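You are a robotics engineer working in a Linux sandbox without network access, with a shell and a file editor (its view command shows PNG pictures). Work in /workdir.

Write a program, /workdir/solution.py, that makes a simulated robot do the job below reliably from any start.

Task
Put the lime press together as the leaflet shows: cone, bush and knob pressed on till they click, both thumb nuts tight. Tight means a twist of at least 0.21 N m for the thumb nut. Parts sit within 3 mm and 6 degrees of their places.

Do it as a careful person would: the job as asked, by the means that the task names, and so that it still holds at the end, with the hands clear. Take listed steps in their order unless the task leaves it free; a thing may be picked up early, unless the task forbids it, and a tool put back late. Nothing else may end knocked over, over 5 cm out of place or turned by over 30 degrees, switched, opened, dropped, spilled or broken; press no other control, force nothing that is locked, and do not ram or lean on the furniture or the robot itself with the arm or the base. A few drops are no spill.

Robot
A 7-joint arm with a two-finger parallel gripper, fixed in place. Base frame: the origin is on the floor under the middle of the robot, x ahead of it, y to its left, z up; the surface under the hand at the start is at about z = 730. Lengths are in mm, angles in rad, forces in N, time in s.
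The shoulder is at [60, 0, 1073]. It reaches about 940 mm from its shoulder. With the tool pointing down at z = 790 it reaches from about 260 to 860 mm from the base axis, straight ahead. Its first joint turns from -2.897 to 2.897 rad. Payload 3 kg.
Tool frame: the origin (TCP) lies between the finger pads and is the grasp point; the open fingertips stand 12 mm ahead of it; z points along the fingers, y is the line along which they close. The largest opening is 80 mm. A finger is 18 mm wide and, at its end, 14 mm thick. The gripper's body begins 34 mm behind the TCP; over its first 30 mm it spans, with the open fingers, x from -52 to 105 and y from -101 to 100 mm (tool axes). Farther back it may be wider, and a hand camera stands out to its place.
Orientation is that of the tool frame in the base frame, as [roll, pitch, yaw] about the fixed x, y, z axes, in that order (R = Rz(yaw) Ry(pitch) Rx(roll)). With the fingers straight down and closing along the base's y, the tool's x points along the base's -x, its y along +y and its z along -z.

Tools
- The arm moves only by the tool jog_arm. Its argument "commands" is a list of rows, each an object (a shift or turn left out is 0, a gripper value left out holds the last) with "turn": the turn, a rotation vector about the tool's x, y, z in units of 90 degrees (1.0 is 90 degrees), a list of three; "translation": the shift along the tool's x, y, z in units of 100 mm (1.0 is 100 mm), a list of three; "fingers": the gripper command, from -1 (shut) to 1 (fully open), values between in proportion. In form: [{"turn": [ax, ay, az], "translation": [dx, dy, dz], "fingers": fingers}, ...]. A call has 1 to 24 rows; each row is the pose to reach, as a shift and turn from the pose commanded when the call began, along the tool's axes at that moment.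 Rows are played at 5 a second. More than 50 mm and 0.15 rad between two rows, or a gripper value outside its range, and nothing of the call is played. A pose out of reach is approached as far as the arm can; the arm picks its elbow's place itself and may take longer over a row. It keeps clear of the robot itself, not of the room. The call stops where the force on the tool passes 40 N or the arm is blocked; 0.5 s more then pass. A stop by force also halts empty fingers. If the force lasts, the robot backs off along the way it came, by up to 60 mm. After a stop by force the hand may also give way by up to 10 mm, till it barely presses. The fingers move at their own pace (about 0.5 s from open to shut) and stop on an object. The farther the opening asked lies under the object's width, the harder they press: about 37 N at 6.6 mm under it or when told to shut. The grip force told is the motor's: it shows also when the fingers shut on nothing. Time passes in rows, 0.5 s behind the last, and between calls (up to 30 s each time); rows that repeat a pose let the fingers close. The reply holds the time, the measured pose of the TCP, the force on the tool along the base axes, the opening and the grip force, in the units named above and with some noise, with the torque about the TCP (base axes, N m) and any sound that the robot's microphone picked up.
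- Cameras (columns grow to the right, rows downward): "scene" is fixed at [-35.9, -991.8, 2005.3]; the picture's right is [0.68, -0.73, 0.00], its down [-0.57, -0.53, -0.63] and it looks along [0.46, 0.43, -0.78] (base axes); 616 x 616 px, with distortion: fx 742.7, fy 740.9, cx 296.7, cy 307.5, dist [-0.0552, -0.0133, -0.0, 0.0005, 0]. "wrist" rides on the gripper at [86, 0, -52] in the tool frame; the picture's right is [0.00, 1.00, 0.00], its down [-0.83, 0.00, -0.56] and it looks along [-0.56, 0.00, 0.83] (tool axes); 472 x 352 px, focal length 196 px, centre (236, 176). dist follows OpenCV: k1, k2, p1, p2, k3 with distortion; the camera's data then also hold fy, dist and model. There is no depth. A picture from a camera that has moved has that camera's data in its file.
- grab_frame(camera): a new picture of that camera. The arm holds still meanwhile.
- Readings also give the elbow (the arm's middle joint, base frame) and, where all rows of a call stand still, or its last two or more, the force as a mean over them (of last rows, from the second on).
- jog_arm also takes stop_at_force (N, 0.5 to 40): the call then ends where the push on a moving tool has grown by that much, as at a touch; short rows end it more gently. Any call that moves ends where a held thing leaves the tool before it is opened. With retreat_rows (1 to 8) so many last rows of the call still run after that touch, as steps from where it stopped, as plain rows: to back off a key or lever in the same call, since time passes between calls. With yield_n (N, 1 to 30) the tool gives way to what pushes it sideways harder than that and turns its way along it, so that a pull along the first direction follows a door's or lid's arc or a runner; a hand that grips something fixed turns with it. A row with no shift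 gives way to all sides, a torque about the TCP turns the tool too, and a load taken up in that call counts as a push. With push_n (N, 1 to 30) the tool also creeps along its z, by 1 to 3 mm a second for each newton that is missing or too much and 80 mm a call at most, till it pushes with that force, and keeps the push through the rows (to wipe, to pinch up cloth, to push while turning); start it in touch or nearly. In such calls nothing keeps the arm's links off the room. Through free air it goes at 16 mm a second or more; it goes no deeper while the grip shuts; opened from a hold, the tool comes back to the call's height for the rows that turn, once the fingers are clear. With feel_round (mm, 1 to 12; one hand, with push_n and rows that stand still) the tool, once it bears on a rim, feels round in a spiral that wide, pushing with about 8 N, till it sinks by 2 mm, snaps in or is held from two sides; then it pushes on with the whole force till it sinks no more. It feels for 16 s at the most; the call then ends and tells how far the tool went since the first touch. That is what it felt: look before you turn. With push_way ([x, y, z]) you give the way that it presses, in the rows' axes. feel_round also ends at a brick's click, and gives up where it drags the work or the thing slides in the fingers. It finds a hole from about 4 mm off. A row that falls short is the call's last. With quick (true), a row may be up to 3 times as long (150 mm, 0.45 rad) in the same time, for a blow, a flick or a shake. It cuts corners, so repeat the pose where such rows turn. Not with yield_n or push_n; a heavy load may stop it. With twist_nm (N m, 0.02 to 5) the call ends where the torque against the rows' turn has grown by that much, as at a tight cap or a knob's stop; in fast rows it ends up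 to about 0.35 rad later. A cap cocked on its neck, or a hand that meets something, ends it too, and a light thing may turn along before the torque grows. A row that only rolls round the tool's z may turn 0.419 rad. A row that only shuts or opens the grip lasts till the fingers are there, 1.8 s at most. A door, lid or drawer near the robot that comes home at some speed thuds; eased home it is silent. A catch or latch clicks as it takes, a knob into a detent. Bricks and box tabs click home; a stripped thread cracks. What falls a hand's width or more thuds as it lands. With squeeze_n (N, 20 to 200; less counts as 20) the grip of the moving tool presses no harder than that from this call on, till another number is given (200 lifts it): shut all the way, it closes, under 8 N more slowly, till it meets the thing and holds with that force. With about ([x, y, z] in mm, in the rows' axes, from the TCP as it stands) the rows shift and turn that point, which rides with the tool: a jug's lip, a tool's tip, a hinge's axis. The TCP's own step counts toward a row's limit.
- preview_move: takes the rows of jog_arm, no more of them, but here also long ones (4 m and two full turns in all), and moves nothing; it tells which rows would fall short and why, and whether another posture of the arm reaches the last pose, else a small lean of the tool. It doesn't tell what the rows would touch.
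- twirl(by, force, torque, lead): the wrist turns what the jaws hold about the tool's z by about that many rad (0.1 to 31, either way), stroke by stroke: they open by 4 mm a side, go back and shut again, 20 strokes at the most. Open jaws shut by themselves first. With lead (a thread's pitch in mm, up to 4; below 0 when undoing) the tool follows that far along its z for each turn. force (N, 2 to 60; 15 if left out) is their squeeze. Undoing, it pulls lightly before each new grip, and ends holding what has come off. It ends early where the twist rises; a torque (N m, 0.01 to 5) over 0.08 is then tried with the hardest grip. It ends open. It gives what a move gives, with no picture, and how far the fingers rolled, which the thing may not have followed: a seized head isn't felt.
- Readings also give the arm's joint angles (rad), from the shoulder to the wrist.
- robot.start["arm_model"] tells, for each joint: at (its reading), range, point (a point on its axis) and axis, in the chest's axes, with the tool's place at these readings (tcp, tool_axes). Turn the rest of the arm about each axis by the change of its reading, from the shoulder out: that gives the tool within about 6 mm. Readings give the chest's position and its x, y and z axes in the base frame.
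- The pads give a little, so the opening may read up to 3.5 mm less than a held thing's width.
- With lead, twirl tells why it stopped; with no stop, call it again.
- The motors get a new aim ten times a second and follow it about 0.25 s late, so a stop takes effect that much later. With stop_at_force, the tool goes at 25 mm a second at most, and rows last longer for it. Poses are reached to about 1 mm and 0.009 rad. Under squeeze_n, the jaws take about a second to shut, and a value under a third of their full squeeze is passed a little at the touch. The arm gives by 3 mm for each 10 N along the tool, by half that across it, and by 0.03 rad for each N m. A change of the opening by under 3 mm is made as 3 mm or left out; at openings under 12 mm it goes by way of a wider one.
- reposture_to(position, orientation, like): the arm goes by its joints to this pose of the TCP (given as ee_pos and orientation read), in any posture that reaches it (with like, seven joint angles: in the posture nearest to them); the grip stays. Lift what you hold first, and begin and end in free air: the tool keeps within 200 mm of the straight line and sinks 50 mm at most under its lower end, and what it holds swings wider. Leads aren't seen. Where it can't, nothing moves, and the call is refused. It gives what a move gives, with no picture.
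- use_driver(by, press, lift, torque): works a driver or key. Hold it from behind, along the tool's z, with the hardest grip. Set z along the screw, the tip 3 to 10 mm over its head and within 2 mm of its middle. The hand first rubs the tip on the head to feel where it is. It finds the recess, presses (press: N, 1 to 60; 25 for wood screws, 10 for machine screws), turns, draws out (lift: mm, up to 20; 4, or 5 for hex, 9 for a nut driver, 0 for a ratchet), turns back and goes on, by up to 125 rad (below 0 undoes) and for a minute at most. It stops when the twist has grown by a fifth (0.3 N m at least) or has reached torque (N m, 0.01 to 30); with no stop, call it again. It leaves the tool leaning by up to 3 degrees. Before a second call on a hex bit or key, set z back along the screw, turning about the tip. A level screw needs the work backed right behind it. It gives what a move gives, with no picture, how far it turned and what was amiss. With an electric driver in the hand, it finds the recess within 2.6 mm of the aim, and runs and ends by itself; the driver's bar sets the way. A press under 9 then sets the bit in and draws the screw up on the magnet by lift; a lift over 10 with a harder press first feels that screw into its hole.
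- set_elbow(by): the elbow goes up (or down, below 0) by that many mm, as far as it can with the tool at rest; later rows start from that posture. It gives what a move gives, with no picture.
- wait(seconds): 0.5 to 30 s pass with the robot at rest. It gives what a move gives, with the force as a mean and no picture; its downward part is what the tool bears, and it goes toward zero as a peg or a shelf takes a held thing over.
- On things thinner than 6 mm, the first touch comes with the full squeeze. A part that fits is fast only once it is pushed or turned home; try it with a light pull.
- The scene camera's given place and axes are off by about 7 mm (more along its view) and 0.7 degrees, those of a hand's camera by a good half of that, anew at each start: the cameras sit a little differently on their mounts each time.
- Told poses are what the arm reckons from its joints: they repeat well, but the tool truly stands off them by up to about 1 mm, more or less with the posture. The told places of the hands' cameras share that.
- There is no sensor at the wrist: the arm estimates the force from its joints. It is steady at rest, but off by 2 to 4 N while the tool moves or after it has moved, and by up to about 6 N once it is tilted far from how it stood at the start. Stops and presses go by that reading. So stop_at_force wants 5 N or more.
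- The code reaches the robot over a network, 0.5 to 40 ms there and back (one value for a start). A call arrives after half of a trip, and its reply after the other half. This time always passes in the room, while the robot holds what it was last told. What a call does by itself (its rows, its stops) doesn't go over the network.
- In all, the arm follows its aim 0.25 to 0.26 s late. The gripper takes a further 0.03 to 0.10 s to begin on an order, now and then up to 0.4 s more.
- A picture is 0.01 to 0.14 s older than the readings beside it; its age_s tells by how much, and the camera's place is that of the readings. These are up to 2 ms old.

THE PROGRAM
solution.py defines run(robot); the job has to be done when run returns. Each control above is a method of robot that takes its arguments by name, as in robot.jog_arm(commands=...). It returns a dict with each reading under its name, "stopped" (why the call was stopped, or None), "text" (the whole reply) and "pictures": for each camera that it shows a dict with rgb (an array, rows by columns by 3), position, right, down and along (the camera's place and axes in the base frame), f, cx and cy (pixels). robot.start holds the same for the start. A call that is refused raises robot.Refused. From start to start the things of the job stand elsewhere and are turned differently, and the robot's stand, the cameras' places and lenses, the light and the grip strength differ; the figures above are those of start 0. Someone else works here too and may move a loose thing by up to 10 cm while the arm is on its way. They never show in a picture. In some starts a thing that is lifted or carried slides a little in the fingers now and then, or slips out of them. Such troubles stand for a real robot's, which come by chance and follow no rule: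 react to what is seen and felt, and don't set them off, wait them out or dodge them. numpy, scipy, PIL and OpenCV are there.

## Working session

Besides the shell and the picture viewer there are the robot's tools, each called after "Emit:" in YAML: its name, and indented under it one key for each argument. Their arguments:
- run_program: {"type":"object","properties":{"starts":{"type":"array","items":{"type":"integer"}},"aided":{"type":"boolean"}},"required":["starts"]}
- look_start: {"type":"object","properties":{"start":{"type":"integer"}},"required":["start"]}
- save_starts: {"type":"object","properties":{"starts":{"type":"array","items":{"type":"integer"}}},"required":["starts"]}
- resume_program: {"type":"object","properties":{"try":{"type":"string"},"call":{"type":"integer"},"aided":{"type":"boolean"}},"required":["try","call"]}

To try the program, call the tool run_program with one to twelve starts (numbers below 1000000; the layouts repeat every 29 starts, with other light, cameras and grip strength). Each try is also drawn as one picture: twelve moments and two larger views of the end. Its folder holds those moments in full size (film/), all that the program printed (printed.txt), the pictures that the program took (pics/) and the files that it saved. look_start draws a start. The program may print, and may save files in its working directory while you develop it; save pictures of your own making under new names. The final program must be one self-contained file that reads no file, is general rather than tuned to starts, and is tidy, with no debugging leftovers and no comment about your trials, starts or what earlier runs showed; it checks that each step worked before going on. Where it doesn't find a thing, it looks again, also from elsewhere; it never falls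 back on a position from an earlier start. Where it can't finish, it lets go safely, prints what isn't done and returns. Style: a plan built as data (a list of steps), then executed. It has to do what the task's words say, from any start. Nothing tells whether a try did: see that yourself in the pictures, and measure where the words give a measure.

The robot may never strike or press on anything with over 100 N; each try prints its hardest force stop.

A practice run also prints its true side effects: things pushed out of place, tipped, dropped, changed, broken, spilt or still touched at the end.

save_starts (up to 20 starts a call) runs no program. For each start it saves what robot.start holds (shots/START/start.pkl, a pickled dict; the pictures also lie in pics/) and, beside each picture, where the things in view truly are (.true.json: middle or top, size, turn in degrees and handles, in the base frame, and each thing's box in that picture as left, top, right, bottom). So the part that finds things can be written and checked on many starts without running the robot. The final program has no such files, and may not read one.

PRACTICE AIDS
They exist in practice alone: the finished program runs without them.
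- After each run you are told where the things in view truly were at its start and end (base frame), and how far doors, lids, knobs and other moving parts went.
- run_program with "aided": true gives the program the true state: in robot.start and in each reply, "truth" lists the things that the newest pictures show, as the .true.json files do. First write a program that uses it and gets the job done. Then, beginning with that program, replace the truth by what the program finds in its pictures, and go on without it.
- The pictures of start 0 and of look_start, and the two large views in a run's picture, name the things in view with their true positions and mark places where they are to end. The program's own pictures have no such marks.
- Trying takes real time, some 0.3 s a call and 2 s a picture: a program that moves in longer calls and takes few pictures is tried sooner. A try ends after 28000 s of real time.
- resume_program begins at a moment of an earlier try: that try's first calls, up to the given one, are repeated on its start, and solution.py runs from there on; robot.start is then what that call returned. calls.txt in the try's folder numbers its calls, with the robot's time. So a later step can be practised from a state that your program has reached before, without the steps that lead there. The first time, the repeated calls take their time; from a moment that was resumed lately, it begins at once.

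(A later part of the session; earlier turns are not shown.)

```bash
cd /workdir; cat dev/src/f_find.py dev/src/g_scout.py
```

```text
# ---------------------------------------------------------------- finding things in pictures

class Finder:
    """Works out from pictures where parts are and which way up."""

    AREA = (-370, 160), (-490, 470)
    RESTS = ((0, 1.0), (PI, 0.95))
    ASKEW = 0.85

    def __init__(self, eye, bench):
        self.eye, self.bench = eye, bench

    def patches(self, part, pictures):
        """The likeliest spots for a painted part: where all pictures show its paint."""
        step = 6.0
        grid = apply(self.bench.site, lattice(*(np.arange(*span, step) for span in (*self.AREA, (-6, 220)))))
        total, count = np.zeros(grid.shape[:3]), np.full(grid.shape[:3], 0.7)
        for picture in pictures:
            pixels = picture.project(grid).reshape(len(grid), -1, 2)
            hidden = picture.silhouette([*picture.blinds, *self.bench.things(but=[part])])
            clear = picture.inside(pixels) & (sample(hidden.astype(np.float32), pixels) < 0.5)
            total += (clear * sample(picture.paints[part.shape.paint], pixels)).reshape(total.shape)
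            count += clear.reshape(total.shape)
        width = 0.4 * part.shape.radius / step
        spot, around = (ndimage.gaussian_filter(total / count, (w, w, 0.7)) for w in (width, 3 * width))
        match = (spot - around) * np.linspace(1, 0.5, grid.shape[2])
        peaks = (match == ndimage.maximum_filter(match, (5, 5, 9))) & (match > 0.25 * match.max())
        return grid[peaks][np.argsort(-match[peaks])[:8]]

    def tiles(self):
        """Spots all over the bench."""
        return apply(self.bench.site, lattice(*(np.arange(*span, 48) + 24 for span in self.AREA), [20])).reshape(-1, 3)

    def guesses(self, part, spot, askew):
        """Poses about a spot to start from: each with its likelihood, and whether it stands flat."""
        middle = part.shape.middle
        spins = [0] if part.round else np.arange(12) * PI / 12
        for level, (tilt, chance), spin in product(self.bench.levels(spot), self.RESTS[:1 + part.round], spins):
            pose = frame((*spot[:2], level + middle[2]), spin * UP) @ frame(turn=(tilt, 0, 0))
            yield pose @ frame(-middle), chance, True
        if askew:
            tilts = product((PI / 4, PI / 2, 3 * PI / 4), np.arange(12) * PI / 6) if part.round else ()
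            for tilt, spin in (*tilts, *product((0, PI)[:1 + part.round], spins)):
                pose = frame(spot, spin * UP) @ frame(turn=(tilt, 0, 0))
                yield pose @ frame(-middle), self.ASKEW * (1 - 0.02 * tilt), False

    def locate(self, part, spots, pictures, askew, reach=24):
        """The pose near one of the spots that suits the pictures best, and how well."""
        others = self.bench.things(but=[part])
        across = np.arange(-reach, reach + 1, 3)
        shifts = {True: lattice(across, across, [0]).reshape(-1, 3),
                  False: lattice(across, across, (-12, -8, -4, 0, 4, 8, 12)).reshape(-1, 3)}
        starts = {True: [], False: []}
        for spot in spots:
            for pose, chance, flat in self.guesses(part, spot, askew):
                scores = self.eye.sweep(Body(part.shape, pose), shifts[flat], pictures, None)
                pose = shifted(pose, shifts[flat][scores.argmax()])
                middle = apply(pose, [part.shape.middle])
                if all(other.distance(middle)[0] > 4 for other in others):
                    starts[flat].append((scores.max() * chance, pose, chance))
        best = (0.0, None)
        for flat, options in starts.items():
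            tilt = 0 if flat else 0.3
            spread = (5, 5, 2 if flat else 5, tilt, tilt, 0 if part.round else 0.15)
            for _, pose, chance in sorted(options, key=lambda option: -option[0])[:6]:
                pose = self.eye.fit(Body(part.shape, pose), spread, pictures, others, (6, 4, 3, 2, 1.5))
                body = Body(part.shape, pose)
                likeness = chance * self.support(body, others) * self.eye.likeness(body, pictures, others)
                best = max(best, (likeness, pose), key=lambda option: option[0])
        return best

    def support(self, body, others):
        """1 for a body that rests on something, less for one that floats or is sunk in the ground."""
        points = apply(body.pose, body.shape.points)
        above = self.bench.ground.distance(points).min()
        gap = min([above] + [max(other.distance(points).min(), 0) for other in others])
        return 0.5 + 0.5 * np.exp(-0.5 * (gap / 3) ** 2)

    def search(self, part, pictures, askew):
        spots = self.tiles() if part.shape.paint == "steel" else self.patches(part, pictures)
        likeness, pose = self.locate(part, spots, pictures, askew)
        if pose is None:
            return likeness, pose
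        return self.locate(part, [apply(pose, part.shape.middle)], pictures, askew=True)

    def recheck(self, part, pictures):
        """The part's pose if it has shifted a little at most, and how well that suits the pictures."""
        others = self.bench.things(but=[part])
        tilted = 0.1 < tilt_of(part.pose) < PI - 0.1
        spread = (1, 1, 1, 0, 0, 0) if tilted else (3, 3, 0, 0, 0, 0 if part.round else 0.03)
        pose = self.eye.fit(part, spread, pictures, others, (6, 3, 2, 1.5))
        return self.eye.likeness(Body(part.shape, pose), pictures, others), pose

    def stand(self, pictures, level):
        """The stand's pose, facing away from the robot, and how well it suits the pictures."""
        best = (0.0, None)
        grid = lattice(*[np.arange(-1100, 1100, 4)] * 2, [level + 12])[:, :, 0]
        for picture in pictures:
            pixels = picture.project(grid)
            green = np.uint8((sample(picture.paints["green"], pixels) > 0.5) & picture.inside(pixels))
            labels, count = ndimage.label(cv2.morphologyEx(green, cv2.MORPH_CLOSE, np.ones((5, 5), np.uint8)))
            for label in range(1, count + 1):
                points = grid[labels == label][:, :2].astype(np.float32)
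                if len(points) < 250:
                    continue
                middle, (width, length), angle = cv2.minAreaRect(points)
                yaw = angle * DEG + PI / 2 * (width > length)
                yaw += PI * (np.cos(yaw - heading(middle)) < 0)
                pose = self.eye.fit(Body(STAND, frame((*middle, level), yaw * UP)), (15, 15, 0, 0, 0, 0.1),
                                    [picture], [], (6, 3, 2, 1.5))
                likeness = self.eye.likeness(Body(STAND, pose), [picture], [])
                best = max(best, (likeness, pose), key=lambda option: option[0])
        return best


# ---------------------------------------------------------------- looking about

class Scout:
    """Takes the hand camera to where it can see, and keeps the model of the bench true."""

    FOUND = 0.3

    def __init__(self, mover):
        self.mover, self.arm, self.bench = mover, mover.arm, mover.bench
        self.eye = Eye(self.arm)
        self.finder = Finder(self.eye, self.bench)
        self.surveys = 0

    def look_from(self, *poses):
        """Pictures from those of the tool poses that can be reached."""
        pictures = []
        for pose in poses:
            approach = self.mover.choose([pose], 0, self.arm.gap, least=10)
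            if approach:
                self.mover.travel(approach)
                pictures.append(self.eye.snap())
        return pictures

    def look_at(self, body, count=2):
        """Close pictures of a body from different sides."""
        distance, points = 170 + 1.2 * body.shape.radius, apply(body.pose, body.shape.points[::7])
        blinds = self.mover.obstacles(but=[body])
        goals, costs, yaws = [], [], []
        for yaw, lean, scale in product(np.arange(12) * PI / 6, (0, 15 * DEG), (1, 1.3, 1.7)):
            camera = hand_frame((0, 0, 0), yaw, lean) @ self.eye.mount
            spot = body.middle - scale * distance * camera[:3, 2]
            hidden = np.mean(np.min([blind.entry(spot, points - spot) for blind in blinds], axis=0) < 1)
            goals.append(hand_frame(spot - camera[:3, 3], yaw, lean))
            costs.append(scale + lean + 3 * hidden)
            yaws.append(yaw)
        pictures = []
        for _ in range(count):
            approach = self.mover.choose(goals, costs, self.arm.gap, least=16)
            if approach is None:
                raise Trouble("there is no place to look from")
            self.mover.travel(approach)
            pictures.append(self.eye.snap())
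            costs = costs + 2 * np.exp(-(wrap(np.array(yaws) - heading(-approach.goal[:3, 0])) / 0.9) ** 2)
        return pictures

    def find_bench(self):
        """Finds the stand from high up, and with it the bench that it stands on."""
        scene, shoulder = self.arm.robot.start["pictures"]["scene"], self.mover.linkage.shoulder
        eye, along = np.array(scene["position"]), np.array(scene["along"])
        ahead = heading(eye + along * (BOARD_TOP - eye[2]) / along[2] - shoulder)
        self.mover.slide(shifted(self.arm.aim, (1100 - self.arm.aim[2, 3]) * UP))
        for radius, turn in product((380, 470), (0, 0.5, -0.5, 1.0, -1.0)):
            pose = frame(shoulder, (ahead + turn) * UP) @ hand_frame((radius, 0, 100), 0)
            self.mover.perch = self.mover.choose([pose], 0, self.arm.gap)
            pictures = self.look_from(pose)
            likeness, pose = self.finder.stand(pictures, BOARD_TOP)
            if likeness > 0.22:
                self.bench.set_site(pose)
                return pictures
        raise Trouble("the stand can't be found")

    def survey(self):
        """Pictures of the whole bench, from other places each time."""
        back, side, yaw = ((-170, 260, 0), (-110, 200, 0.5), (-230, 230, -0.5))[self.surveys % 3]
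        self.surveys += 1
        return self.look_from(*(self.bench.site @ hand_frame((back, y, 350), yaw * np.sign(y - 1), -12 * DEG)
                                for y in (-side, 0, side)))

    def begin(self):
        """Finds the stand, calibrates the camera on it, and finds the parts."""
        wide = self.find_bench() + self.survey()
        site = self.bench.site
        wide += self.look_from(*(site @ hand_frame((0, 0, 290), yaw) for yaw in np.arange(-1, 3) * PI / 2))
        near = self.look_from(*(site @ hand_frame((0, side * POST_Y, 205), yaw)
                                for side, yaw in ((1, PI / 2), (1, 0), (-1, 0), (-1, -PI / 2))))
        self.bench.set_site(self.eye.fit(self.bench.stand, (10, 10, 0, 0, 0, 0.05), wide + near, [],
                                         reaches=(12, 8, 5, 3, 2, 1.5, 1.5), calibrate=True))
        self.find_lost(wide)

    def find_lost(self, pictures):
        """Looks in the pictures for every loose part whose place isn't known."""
        lost = [part for part in self.bench.parts if part.pose is None]
        for askew in (False, True):
            for part in sorted(lost, key=lambda part: (part.shape.paint in ("steel", "dark"), -part.shape.radius)):
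                if part.pose is None:
                    likeness, pose = self.finder.search(part, pictures, askew)
                    note('find', part.name, round(likeness, 2), askew)
                    part.pose = pose if likeness > self.FOUND else None

    def review(self, pictures, but):
        """Finds anew the loose parts that should be in the last picture but aren't."""
        picture = pictures[-1]
        for part in self.bench.things(but=[but, *self.bench.press]):
            others = self.bench.things(but=[part])
            shown = len(picture.outline(part, others).points)
            if picture.inside(picture.project(part.middle), 30) and shown > 0.6 * len(picture.outline(part).points):
                likeness, _ = self.finder.recheck(part, [picture])
                note('review', part.name, round(likeness, 2)) if likeness < 0.35 else None
                if likeness < 0.12:
                    part.pose = None

    def inspect(self, part):
        """Finds out from close by just how a loose part lies."""
        for _ in range(5):
            if part.pose is None:
                self.find_lost(self.survey())
                continue
            aimed, pictures = part.middle, self.look_at(part)
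            likeness, pose = self.finder.locate(part, [aimed], pictures, askew=True)
            note('inspect', part.name, round(likeness, 2), part if pose is None else Body(part.shape, pose))
            part.pose = pose if likeness > self.FOUND else None
            self.review(pictures, but=part)
            if any(other.pose is None for other in self.bench.parts):
                self.find_lost(pictures)
            if part.pose is not None and norm(part.middle - aimed) < 25:
                return
        raise Trouble(f"the {part.name} can't be found")

    def track_press(self, pictures, focus):
        """Measures where the stand is now, most truly at a point of its frame."""
        stand = self.bench.stand
        others = self.bench.things(but=[stand, self.mover.load])
        rough = Body(STAND, self.eye.fit(stand, (3, 3, 0, 0, 0, 0.03), pictures, others, reaches=(8, 4, 2.5)))
        fine = Body(STAND, self.eye.fit(rough, (1, 1, 0.5, 0.002, 0.002, 0.01), pictures, others, (2, 1.5, 1.5)))
        likeness = self.eye.likeness(fine, pictures, others)
        if likeness < 0.2:
            raise Trouble("the stand isn't where it was")
        point = apply(fine.pose, focus)
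        pose = frame((*point[:2], BOARD_TOP + focus[2]), heading(fine.pose[:3, 0]) * UP) @ frame(np.negative(focus))
        note('track', round(likeness, 2), (inv(stand.pose) @ pose)[:2, 3], round(heading((inv(stand.pose) @ pose)[:3, 0]) / DEG, 2), 'rough', (inv(stand.pose) @ rough.pose)[:2, 3], 'dz', round(point[2] - focus[2] - BOARD_TOP, 2), pose[:2, 3])
        self.bench.move_press(pose)
```

```bash
cd /workdir; cat dev/src/h_work.py dev/src/i_plan.py
```

```text
# ---------------------------------------------------------------- handling parts

@dataclass(frozen=True)
class Step:
    """One picture of the leaflet. Heights are those of the part's foot above the stand's."""
    part: str
    onto: str               # what it has to be lined up with
    entry: float            # the height at which it meets that
    seat: float             # the height at which it ends
    finish: str = "lay"     # the Fitter's method that takes it there
    proud: float = 0.0      # how far above its seat it rests before that
    y: float = 0.0          # its place across the stand
    peeks: tuple = (0,)     # sideways shifts from which the camera sees past it


class Hands:
    """Picks parts up and sets them down."""

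    LEANS = -55 * DEG, 28 * DEG
    STRAIGHT = 3 * DEG

    def __init__(self, scout):
        self.scout, self.mover, self.arm = scout, scout.mover, scout.arm
        self.bench, self.eye = scout.bench, scout.eye

    @staticmethod
    def opening(part):
        return min(80, max(part.width + 16, 34))

    def grasps(self, part):
        """Tool poses that grip the part, and their costs: least where it needs no second grip."""
        axis, flat = part.pose[:3, 2], abs(part.pose[2, 2]) > np.cos(8 * DEG)
        if part.round and flat:
            yaws = np.arange(24) * PI / 12
        else:
            yaws = heading(axis if part.round else part.pose[:3, 0]) + np.array([0, PI])
        goals, costs = [], []
        for yaw in yaws:
            straight = -np.arctan2(axis[:2] @ (np.cos(yaw), np.sin(yaw)), axis[2])
            for lean in (straight, *np.arange(-70, 50, 7) * DEG):
                skew = wrap(lean - straight)
                if abs(lean) > 71 * DEG:
                    continue
                hand = hand_frame((0, 0, 0), yaw, lean)
                if abs(skew) < 30 * DEG:
                    point = apply(part.pose, part.hold * UP)
                else:
                    point = apply(part.pose, part.waist * UP) - 4 * hand[:3, 2]
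                left = abs(skew - np.clip(skew, *self.LEANS))
                for rise in (0, 2, 4, 7):
                    goals.append(shifted(hand, point + rise * UP))
                    costs.append(2 * (abs(skew) > self.STRAIGHT) + 0.5 * abs(skew) + 6 * left + 0.15 * rise)
        return goals, costs

    def grasp(self, part):
        """The best approach for gripping the part, or None."""
        goals, costs = self.grasps(part)
        retreats = [-(30 + part.shape.radius) * goal[:3, 2] + 15 * UP for goal in goals]
        near = [part] + [body for body in self.bench.press if body.distance(part.middle[None])[0] < 30]
        return self.mover.choose(goals, costs, self.opening(part), retreats, close=near)

    def reach_for(self, part, approach):
        """Goes to the hover pose and looks once more; tells how far the part is from where it was seen."""
        self.mover.travel(approach)
        likeness, pose = self.scout.finder.recheck(part, [self.eye.snap()])
        shift = Body(part.shape, pose).middle - part.middle
        note('hover', round(likeness, 2), shift, 'cost', round(approach.cost, 2), 'lean', round((PI - tilt_of(approach.goal)) / DEG))
        if likeness < 0.22 or norm(shift) > 5:
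            raise Trouble(f"the {part.name} isn't where it was")
        part.pose = pose
        self.mover.slide(shifted(approach.hover, shift))
        return shift

    def pick(self, part, approach):
        self.arm.set_gap(self.opening(part))
        if not self.mover.feel(shifted(approach.goal, self.reach_for(part, approach)), 10):
            raise Trouble(f"the fingers met something on the way to the {part.name}")
        self.arm.set_gap(0)
        note('gap', self.arm.gap)
        if not part.width - 7 < self.arm.gap < part.width + 4:
            self.arm.set_gap(self.opening(part))
            raise Trouble(f"the fingers missed the {part.name}")
        self.hold(part)
        self.mover.slide(shifted(self.arm.aim, 25 * UP), step=9)

    def draw_near(self, part):
        """Slides a part that can't be gripped towards the robot, with the fingertips on its top."""
        inward = heading(self.mover.linkage.shoulder - part.middle)
        pulls = [70 * np.array([np.cos(inward + turn), np.sin(inward + turn), 0]) for turn in np.arange(-3, 4) * 0.3]
        points, others = apply(part.pose, part.shape.points), self.mover.obstacles(but=[part])
        pull = max(pulls, key=lambda pull: pull @ pulls[3] / 70 + 2 * min(
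            20, *(body.distance(np.vstack([points + pull / 2, points + pull])).min() for body in others)))
        tips = np.vstack([solid.points for solid in finger_solids(0)])
        goals, costs = [], []
        for along, turn, lean in product((0,) if part.round else (0, -25, 25, -50, 50), np.arange(-2, 3) * 0.3,
                                         (0, 12, 20, 28, -20, -30, -40)):
            spot = part.middle + along * part.pose[:3, 0]
            spot[2] += 100 - part.entry(spot + 100 * UP, -UP[None] + 1e-9)[0].clip(0, 100)
            hand = hand_frame((0, 0, 0), inward + turn + PI * (lean >= 0), lean * DEG)
            edge = apply(hand, tips)
            goals.append(shifted(hand, spot + 2 * UP - edge[edge[:, 2] < edge[:, 2].min() + 0.1].mean(0)))
            costs.append(abs(along) / 40 + abs(turn) + abs(lean) / 40)
        approach = self.mover.choose(goals, costs, 0, pull + 90 * UP, close=[part])
        if approach is None:
            raise Trouble(f"the {part.name} can't be reached")
        self.arm.set_gap(0)
        goal = shifted(approach.goal, self.reach_for(part, approach))
        self.mover.slide(shifted(goal, 15 * UP))
        if self.mover.feel(shifted(goal, -7 * UP), 6):
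            raise Trouble(f"the fingertips missed the {part.name}")
        note('draw', pull, self.arm.pose[:3, 3] - goal[:3, 3], self.arm.state['contact_force'])
        self.mover.slide(shifted(self.arm.aim, -1.5 * UP))
        self.mover.slide(shifted(self.arm.aim, pull), step=6)
        note('drawn', self.arm.state['contact_force'])
        part.pose = shifted(part.pose, pull)
        self.mover.slide(shifted(self.arm.aim, 40 * UP))

    def hold(self, part):
        """Takes the part as the load: centred and squared between the pads."""
        grip = inv(self.arm.pose) @ part.pose
        tilt = np.arctan2(grip[0, 2], grip[2, 2])
        middle = apply(grip, part.shape.middle) * (1, 0, 1)
        self.mover.load = part
        self.mover.grip = frame(middle, (0, tilt, 0)) @ frame(-part.shape.middle)
        self.check_grip(self.eye.snap())

    @property
    def skew(self):
        """How far the load is turned in the fingers from hanging straight."""
        return PI - tilt_of(self.mover.grip)

    def check_grip(self, picture):
        """Measures where the load sits in the fingers, allowing that it may have slid or turned."""
        part = self.mover.load
        part.pose = picture.hand @ self.mover.grip
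        spin, far = 0 if part.round else 0.004, (12, 8, 5, 3, 2, 1.5)
        poses = [self.eye.fit(part, (1.5, 0.4, 0.7, 0, 0, spin), [picture], []),
                 self.eye.fit(part, (4, 0.4, 4, 0, 0, spin), [picture], [], far),
                 self.eye.fit(part, (4, 0.4, 4, 0, 0.2, spin), [picture], [], far)]
        scores = [self.eye.likeness(Body(part.shape, pose), [picture], []) for pose in poses]
        note('grip', np.round(scores, 2), *(np.r_[(inv(picture.hand) @ p)[:3, 3], wrap(np.arctan2(*(inv(picture.hand) @ p)[[0, 2], 2]) - PI) / DEG] for p in (part.pose, poses[0], poses[2])))
        part.pose = poses[np.argmax(np.multiply(scores, (1, 0.92, 0.8 if part.round else 1)))]
        self.mover.grip = inv(picture.hand) @ part.pose
        picture.blinds.append(Body(part.shape, part.pose))

    def release(self):
        part = self.mover.load
        part.pose, self.mover.load = self.arm.pose @ self.mover.grip, None
        self.arm.set_gap(min(80, part.width + 12))

    def stage(self):
        """Sets the load down on a free spot, as near to upright as the wrist can turn it."""
        self.check_grip(self.eye.snap())
        part, grip, site = self.mover.load, self.mover.grip, self.bench.site
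        spots = apply(site, lattice(np.arange(-150, -20, 30), np.arange(-330, 331, 30), [10])).reshape(-1, 3)
        room = np.min([body.distance(spots, 200) for body in self.mover.obstacles()], axis=0) - part.shape.radius
        prices = 2 * ramp(room, 130, 20) + norm(spots - self.arm.pose[:3, 3], axis=1) / 600
        prices += 3 * ramp(norm(spots[:, :2], axis=1), 700, 800) + 10 * (room < 20)
        straight = np.arctan2(-grip[0, 2], -grip[2, 2])
        rests = ((0, 0), (PI / 2, 4), (-PI / 2, 4), (PI, 8)) if part.round else ((0, 0),)
        goals, costs = [], []
        for i, yaw, (rest, price), miss in product(np.argsort(prices)[:8], np.arange(8) * PI / 4, rests,
                                                   np.arange(-20, 21, 4) * DEG):
            lean = wrap(straight + rest + miss)
            if abs(lean) < 75 * DEG:
                hand = hand_frame((0, 0, 0), yaw, lean)
                points = apply(hand @ grip, part.shape.points)
                foot = (*apply(hand @ grip, part.shape.middle)[:2], points[:, 2].min())
                goals.append(shifted(hand, (*spots[i, :2], BOARD_TOP + 0.5) - np.array(foot)))
                costs.append(prices[i] + price + 9 * abs(miss))
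        approach = self.mover.choose(goals, costs, min(80, part.width + 12), 25 * UP) if goals else None
        if approach is None:
            raise Trouble(f"there is no place to set the {part.name} down")
        note('stage', approach.goal[:3, 3], 'cost', round(approach.cost, 2), 'tilt', round(tilt_of(approach.goal @ grip) / DEG))
        self.mover.travel(approach)
        self.mover.feel(approach.goal, 6)
        self.release()
        self.mover.slide(shifted(self.arm.aim, -(25 + part.shape.radius) * approach.goal[:3, 2] + 10 * UP))

    def fetch(self, part):
        """Gets the part to hang straight in the fingers, setting it down in between if need be."""
        for _ in range(6):
            self.scout.inspect(part)
            approach = self.grasp(part)
            if approach is None:
                self.draw_near(part)
                continue
            self.pick(part, approach)
            if self.skew < 2 * self.STRAIGHT:
                return
            self.stage()
        raise Trouble(f"the {part.name} can't be gripped upright")


# ---------------------------------------------------------------- putting parts together

class Fitter:
    """Carries out the steps of the leaflet."""

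    NUDGES = ((0, 0), (0, 0), (1, 0), (-1, 0), (0, 1), (0, -1), (1.2, 1.2), (-1.2, -1.2), (1.2, -1.2), (-1.2, 1.2))
    TWIST, PITCH = 0.4, 1.25

    def __init__(self, hands):
        self.hands, self.scout, self.mover = hands, hands.scout, hands.mover
        self.arm, self.bench, self.eye = hands.arm, hands.bench, hands.eye

    def place(self, step, height, spin=0.0):
        """The pose of the step's part over its seat."""
        return self.bench.stand.pose @ frame((0, step.y, height), spin * UP)

    def height(self):
        """How high the load's foot is above the stand's."""
        return (self.arm.pose @ self.mover.grip)[2, 3] - BOARD_TOP

    def mate(self, step, height):
        """How far the axis of what the part goes onto lies from the seat's, at a height."""
        for body in self.bench.press[1:]:
            if body.name == step.onto:
                along = (BOARD_TOP + height - body.pose[2, 3]) / body.pose[2, 2]
                return apply(body.pose, along * UP) - self.place(step, height)[:3, 3]
        return np.zeros(3)

    def line_up(self, step):
        """Brings the load over its seat; tells its spin there and how low the hand can take it."""
        part, grip = self.mover.load, self.mover.grip
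        spins = np.arange(24) * PI / 12 if part.round else (PI / 2, -PI / 2)
        options = list(product(step.seat + step.proud + np.arange(13), spins))
        goals = [self.place(step, *option) @ inv(grip) for option in options]
        costs = [0.3 * (height - step.seat) for height, _ in options]
        rises = [(max(step.entry + 22, 130) - height) * UP for height, _ in options]
        approach = self.mover.choose(goals, costs, min(80, part.width + 12), rises, close=self.bench.press)
        if approach is None:
            raise Trouble(f"the {part.name} can't be seated with this grip")
        self.mover.travel(approach)
        lowest = inv(self.bench.stand.pose) @ approach.goal @ grip
        note('line up', round(heading(lowest[:3, 0]) / DEG), 'drop', round(lowest[2, 3] - step.seat), 'cost', round(approach.cost, 2))
        return heading(lowest[:3, 0]), lowest[2, 3]

    def measure(self, step):
        """Measures the load and the stand in the same pictures."""
        hover, pictures = self.arm.aim, []
        for side in step.peeks:
            self.mover.slide(hover @ frame((0, side, 0)))
            pictures.append(self.eye.snap())
            self.hands.check_grip(pictures[-1])
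        self.mover.slide(hover)
        self.scout.track_press(pictures, (0, step.y, step.seat))

    def insert(self, step):
        """Lowers the load to its seat, lifting it clear and aiming anew wherever it is held up."""
        spin, lowest = self.line_up(step)

        def hand(height, shift):
            return shifted(self.place(step, height, spin), shift) @ inv(self.mover.grip)

        if self.height() > step.entry + 30:
            self.measure(step)
            self.mover.slide(hand(step.entry + 22, (0, 0, 0)))
        for nudge in self.NUDGES:
            self.measure(step)
            nudge = self.arm.pose[:3, :2] @ nudge * (1, 1, 0)
            aside = self.mate(step, step.entry) + nudge
            self.mover.slide(hand(step.entry + 6, aside))
            if self.mover.feel(hand(max(step.entry - 8, lowest), aside)) and step.entry - 8 > lowest:
                self.mover.feel(hand(lowest, nudge))
            note('insert', aside[:2], 'short by', round(self.height() - lowest, 1), self.arm.state['contact_force'], 'off', (self.arm.pose - hand(lowest, nudge))[:2, 3])
            if self.height() < lowest + 2.5:
                return
            self.mover.slide(shifted(self.arm.aim, (step.entry + 22 - self.height()) * UP), step=9)
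        raise Trouble(f"the {step.part} doesn't go into its place")

    def lay(self, step, part):
        self.hands.release()
        part.pose = self.place(step, step.seat, heading((inv(self.bench.stand.pose) @ part.pose)[:3, 0]))
        self.mover.slide(shifted(self.arm.aim, 45 * UP))

    def push_home(self):
        """Presses harder and harder till there is a click; tells whether there was."""
        for force in (14, 20, 25, 30, 30):
            if "snap" in self.arm.sounds or "click" in self.arm.sounds:
                return True
            self.arm.push_down(force)
            note('push', force, self.arm.pose[2, 3], self.arm.state['contact_force'], self.arm.sounds)
        return "snap" in self.arm.sounds or "click" in self.arm.sounds

    def press_held(self, step, part):
        clicked = self.push_home()
        self.lay(step, part)
        if not clicked:
            self.press_top(step, part)

    def press_loose(self, step, part):
        self.lay(step, part)
        self.press_top(step, part)

    def press_top(self, step, part):
        """Presses on the part with the fingertips, either side of the rod where that stands out."""
        top = step.seat + part.shape.points[:, 2].max()
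        self.arm.set_gap(15 if top < step.entry else 0)
        yaw = heading(-self.arm.pose[:3, 0])
        touch = hand_frame(self.place(step, top + 12)[:3, 3] + self.mate(step, step.seat), yaw)
        self.mover.slide(shifted(touch, 10 * UP))
        self.mover.feel(touch, 6)
        clicked = self.push_home()
        self.mover.slide(shifted(self.arm.aim, 45 * UP))
        if not clicked:
            raise Trouble(f"the {part.name} didn't click")

    def tighten(self, step, part):
        self.mover.load = None
        for _ in range(8):
            self.arm.command("twirl", by=12, force=15, torque=self.TWIST, lead=self.PITCH)
            note('twirl', self.arm.pose[:3, 3], self.arm.state['stopped'], self.arm.state.get('fingers rolled'))
            if "torque" in (self.arm.state["stopped"] or ""):
                break
        else:
            raise Trouble(f"the {part.name} doesn't get tight")
        part.pose = self.place(step, step.seat)
        self.mover.slide(shifted(self.arm.aim, 45 * UP))

    def confirm(self, step, part):
        """Checks by sight that the part sits in its place."""
        pictures = self.scout.look_at(part)
        part.seated = True
        self.scout.track_press(pictures, (0, step.y, step.seat))
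        part.seated = False
        others, spin = self.bench.things(but=[part]), 0 if part.round else 0.02
        seat = apply(self.place(step, step.seat), part.shape.middle)
        level, free = (Body(part.shape, self.eye.fit(part, spread, pictures, others, (6, 4, 2.5, 1.5)))
                       for spread in ((1, 1, 0, 0, 0, spin), (2, 2, 2, 0.04, 0.04, spin)))
        scores = [self.eye.likeness(body, pictures, others) for body in (level, free)]
        note('confirm', part.name, np.round(scores, 2), level.middle - seat, free.middle - seat, free)
        best = level if scores[0] > 0.8 * scores[1] else free
        part.pose = best.pose
        if max(scores) < 0.25 or norm(best.middle - seat) > 3 or tilt_of(best.pose) > 6 * DEG:
            raise Trouble(f"the {part.name} doesn't sit in its place")
        part.seated = True

    def do(self, step):
        loose = [part for part in self.bench.parts if part.name == step.part and not part.seated]
        part = min(loose, key=lambda part: np.inf if part.pose is None else
                   norm(part.middle - self.place(step, 0)[:3, 3]))
        self.hands.fetch(part)
        self.arm.sounds = ""
        self.insert(step)
        getattr(self, step.finish)(step, part)
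        self.confirm(step, part)

    def recover(self):
        """Gets the hand empty and clear after trouble."""
        if self.mover.load:
            self.hands.stage()
        else:
            self.mover.slide(shifted(self.arm.aim, -40 * self.arm.aim[:3, 2]))


# ---------------------------------------------------------------- the plan

KIT = (
    dict(name="cup", shape=CUP, width=58, waist=40, hold=46),
    dict(name="sieve", shape=SIEVE, width=58, waist=16, hold=21.8),
    dict(name="cone", shape=CONE, width=36, waist=11, hold=17),
    dict(name="plunger", shape=PLUNGER, width=10, waist=90, hold=104),
    dict(name="cross bar", shape=BAR, width=32, waist=8, hold=13.2, round=False),
    dict(name="bush", shape=BUSH, width=28, waist=15.5, hold=23),
    dict(name="thumb nut", shape=NUT, width=29.6, waist=11.5, hold=14.5),
    dict(name="thumb nut", shape=NUT, width=29.6, waist=11.5, hold=14.5),
    dict(name="knob", shape=KNOB, width=38, waist=20, hold=21),
)

PLAN = (
    Step("cup", onto="stand", entry=22, seat=14),
    Step("sieve", onto="cup", entry=74, seat=66),
    Step("cone", onto="sieve", entry=92, seat=80, finish="press_loose", proud=1),
    Step("plunger", onto="cone", entry=116, seat=80),
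    Step("cross bar", onto="stand", entry=205, seat=150, peeks=(-45, 45)),
    Step("bush", onto="plunger", entry=205, seat=152, finish="press_held", proud=1),
    Step("thumb nut", onto="stand", entry=175, seat=162, finish="tighten", proud=7, y=-POST_Y),
    Step("thumb nut", onto="stand", entry=175, seat=162, finish="tighten", proud=7, y=POST_Y),
    Step("knob", onto="plunger", entry=205, seat=190, finish="press_held", proud=1),
)

TRIES = 6


def attempt(action, recover):
    """Runs an action till it works, recovering after each trouble; tells whether it worked."""
    for _ in range(TRIES):
        try:
            action()
            return True
        except Trouble as trouble:
            print(f"Trouble: {trouble}")
        try:
            recover()
        except Trouble as trouble:
            print(f"Trouble while recovering: {trouble}")
    return False


def run(robot):
    mover = Mover(Arm(robot), Bench([Part(pose=None, **entry) for entry in KIT]))
    scout = Scout(mover)
    fitter = Fitter(Hands(scout))
    steps = list(PLAN)
    if attempt(scout.begin, fitter.recover):
        while steps and attempt(lambda: fitter.do(steps[0]), fitter.recover):
            steps.pop(0)
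    if mover.perch:
        attempt(lambda: mover.travel(mover.perch), fitter.recover)
    print("Not done: " + ", ".join(step.part for step in steps) if steps else "The lime press is put together.")
```

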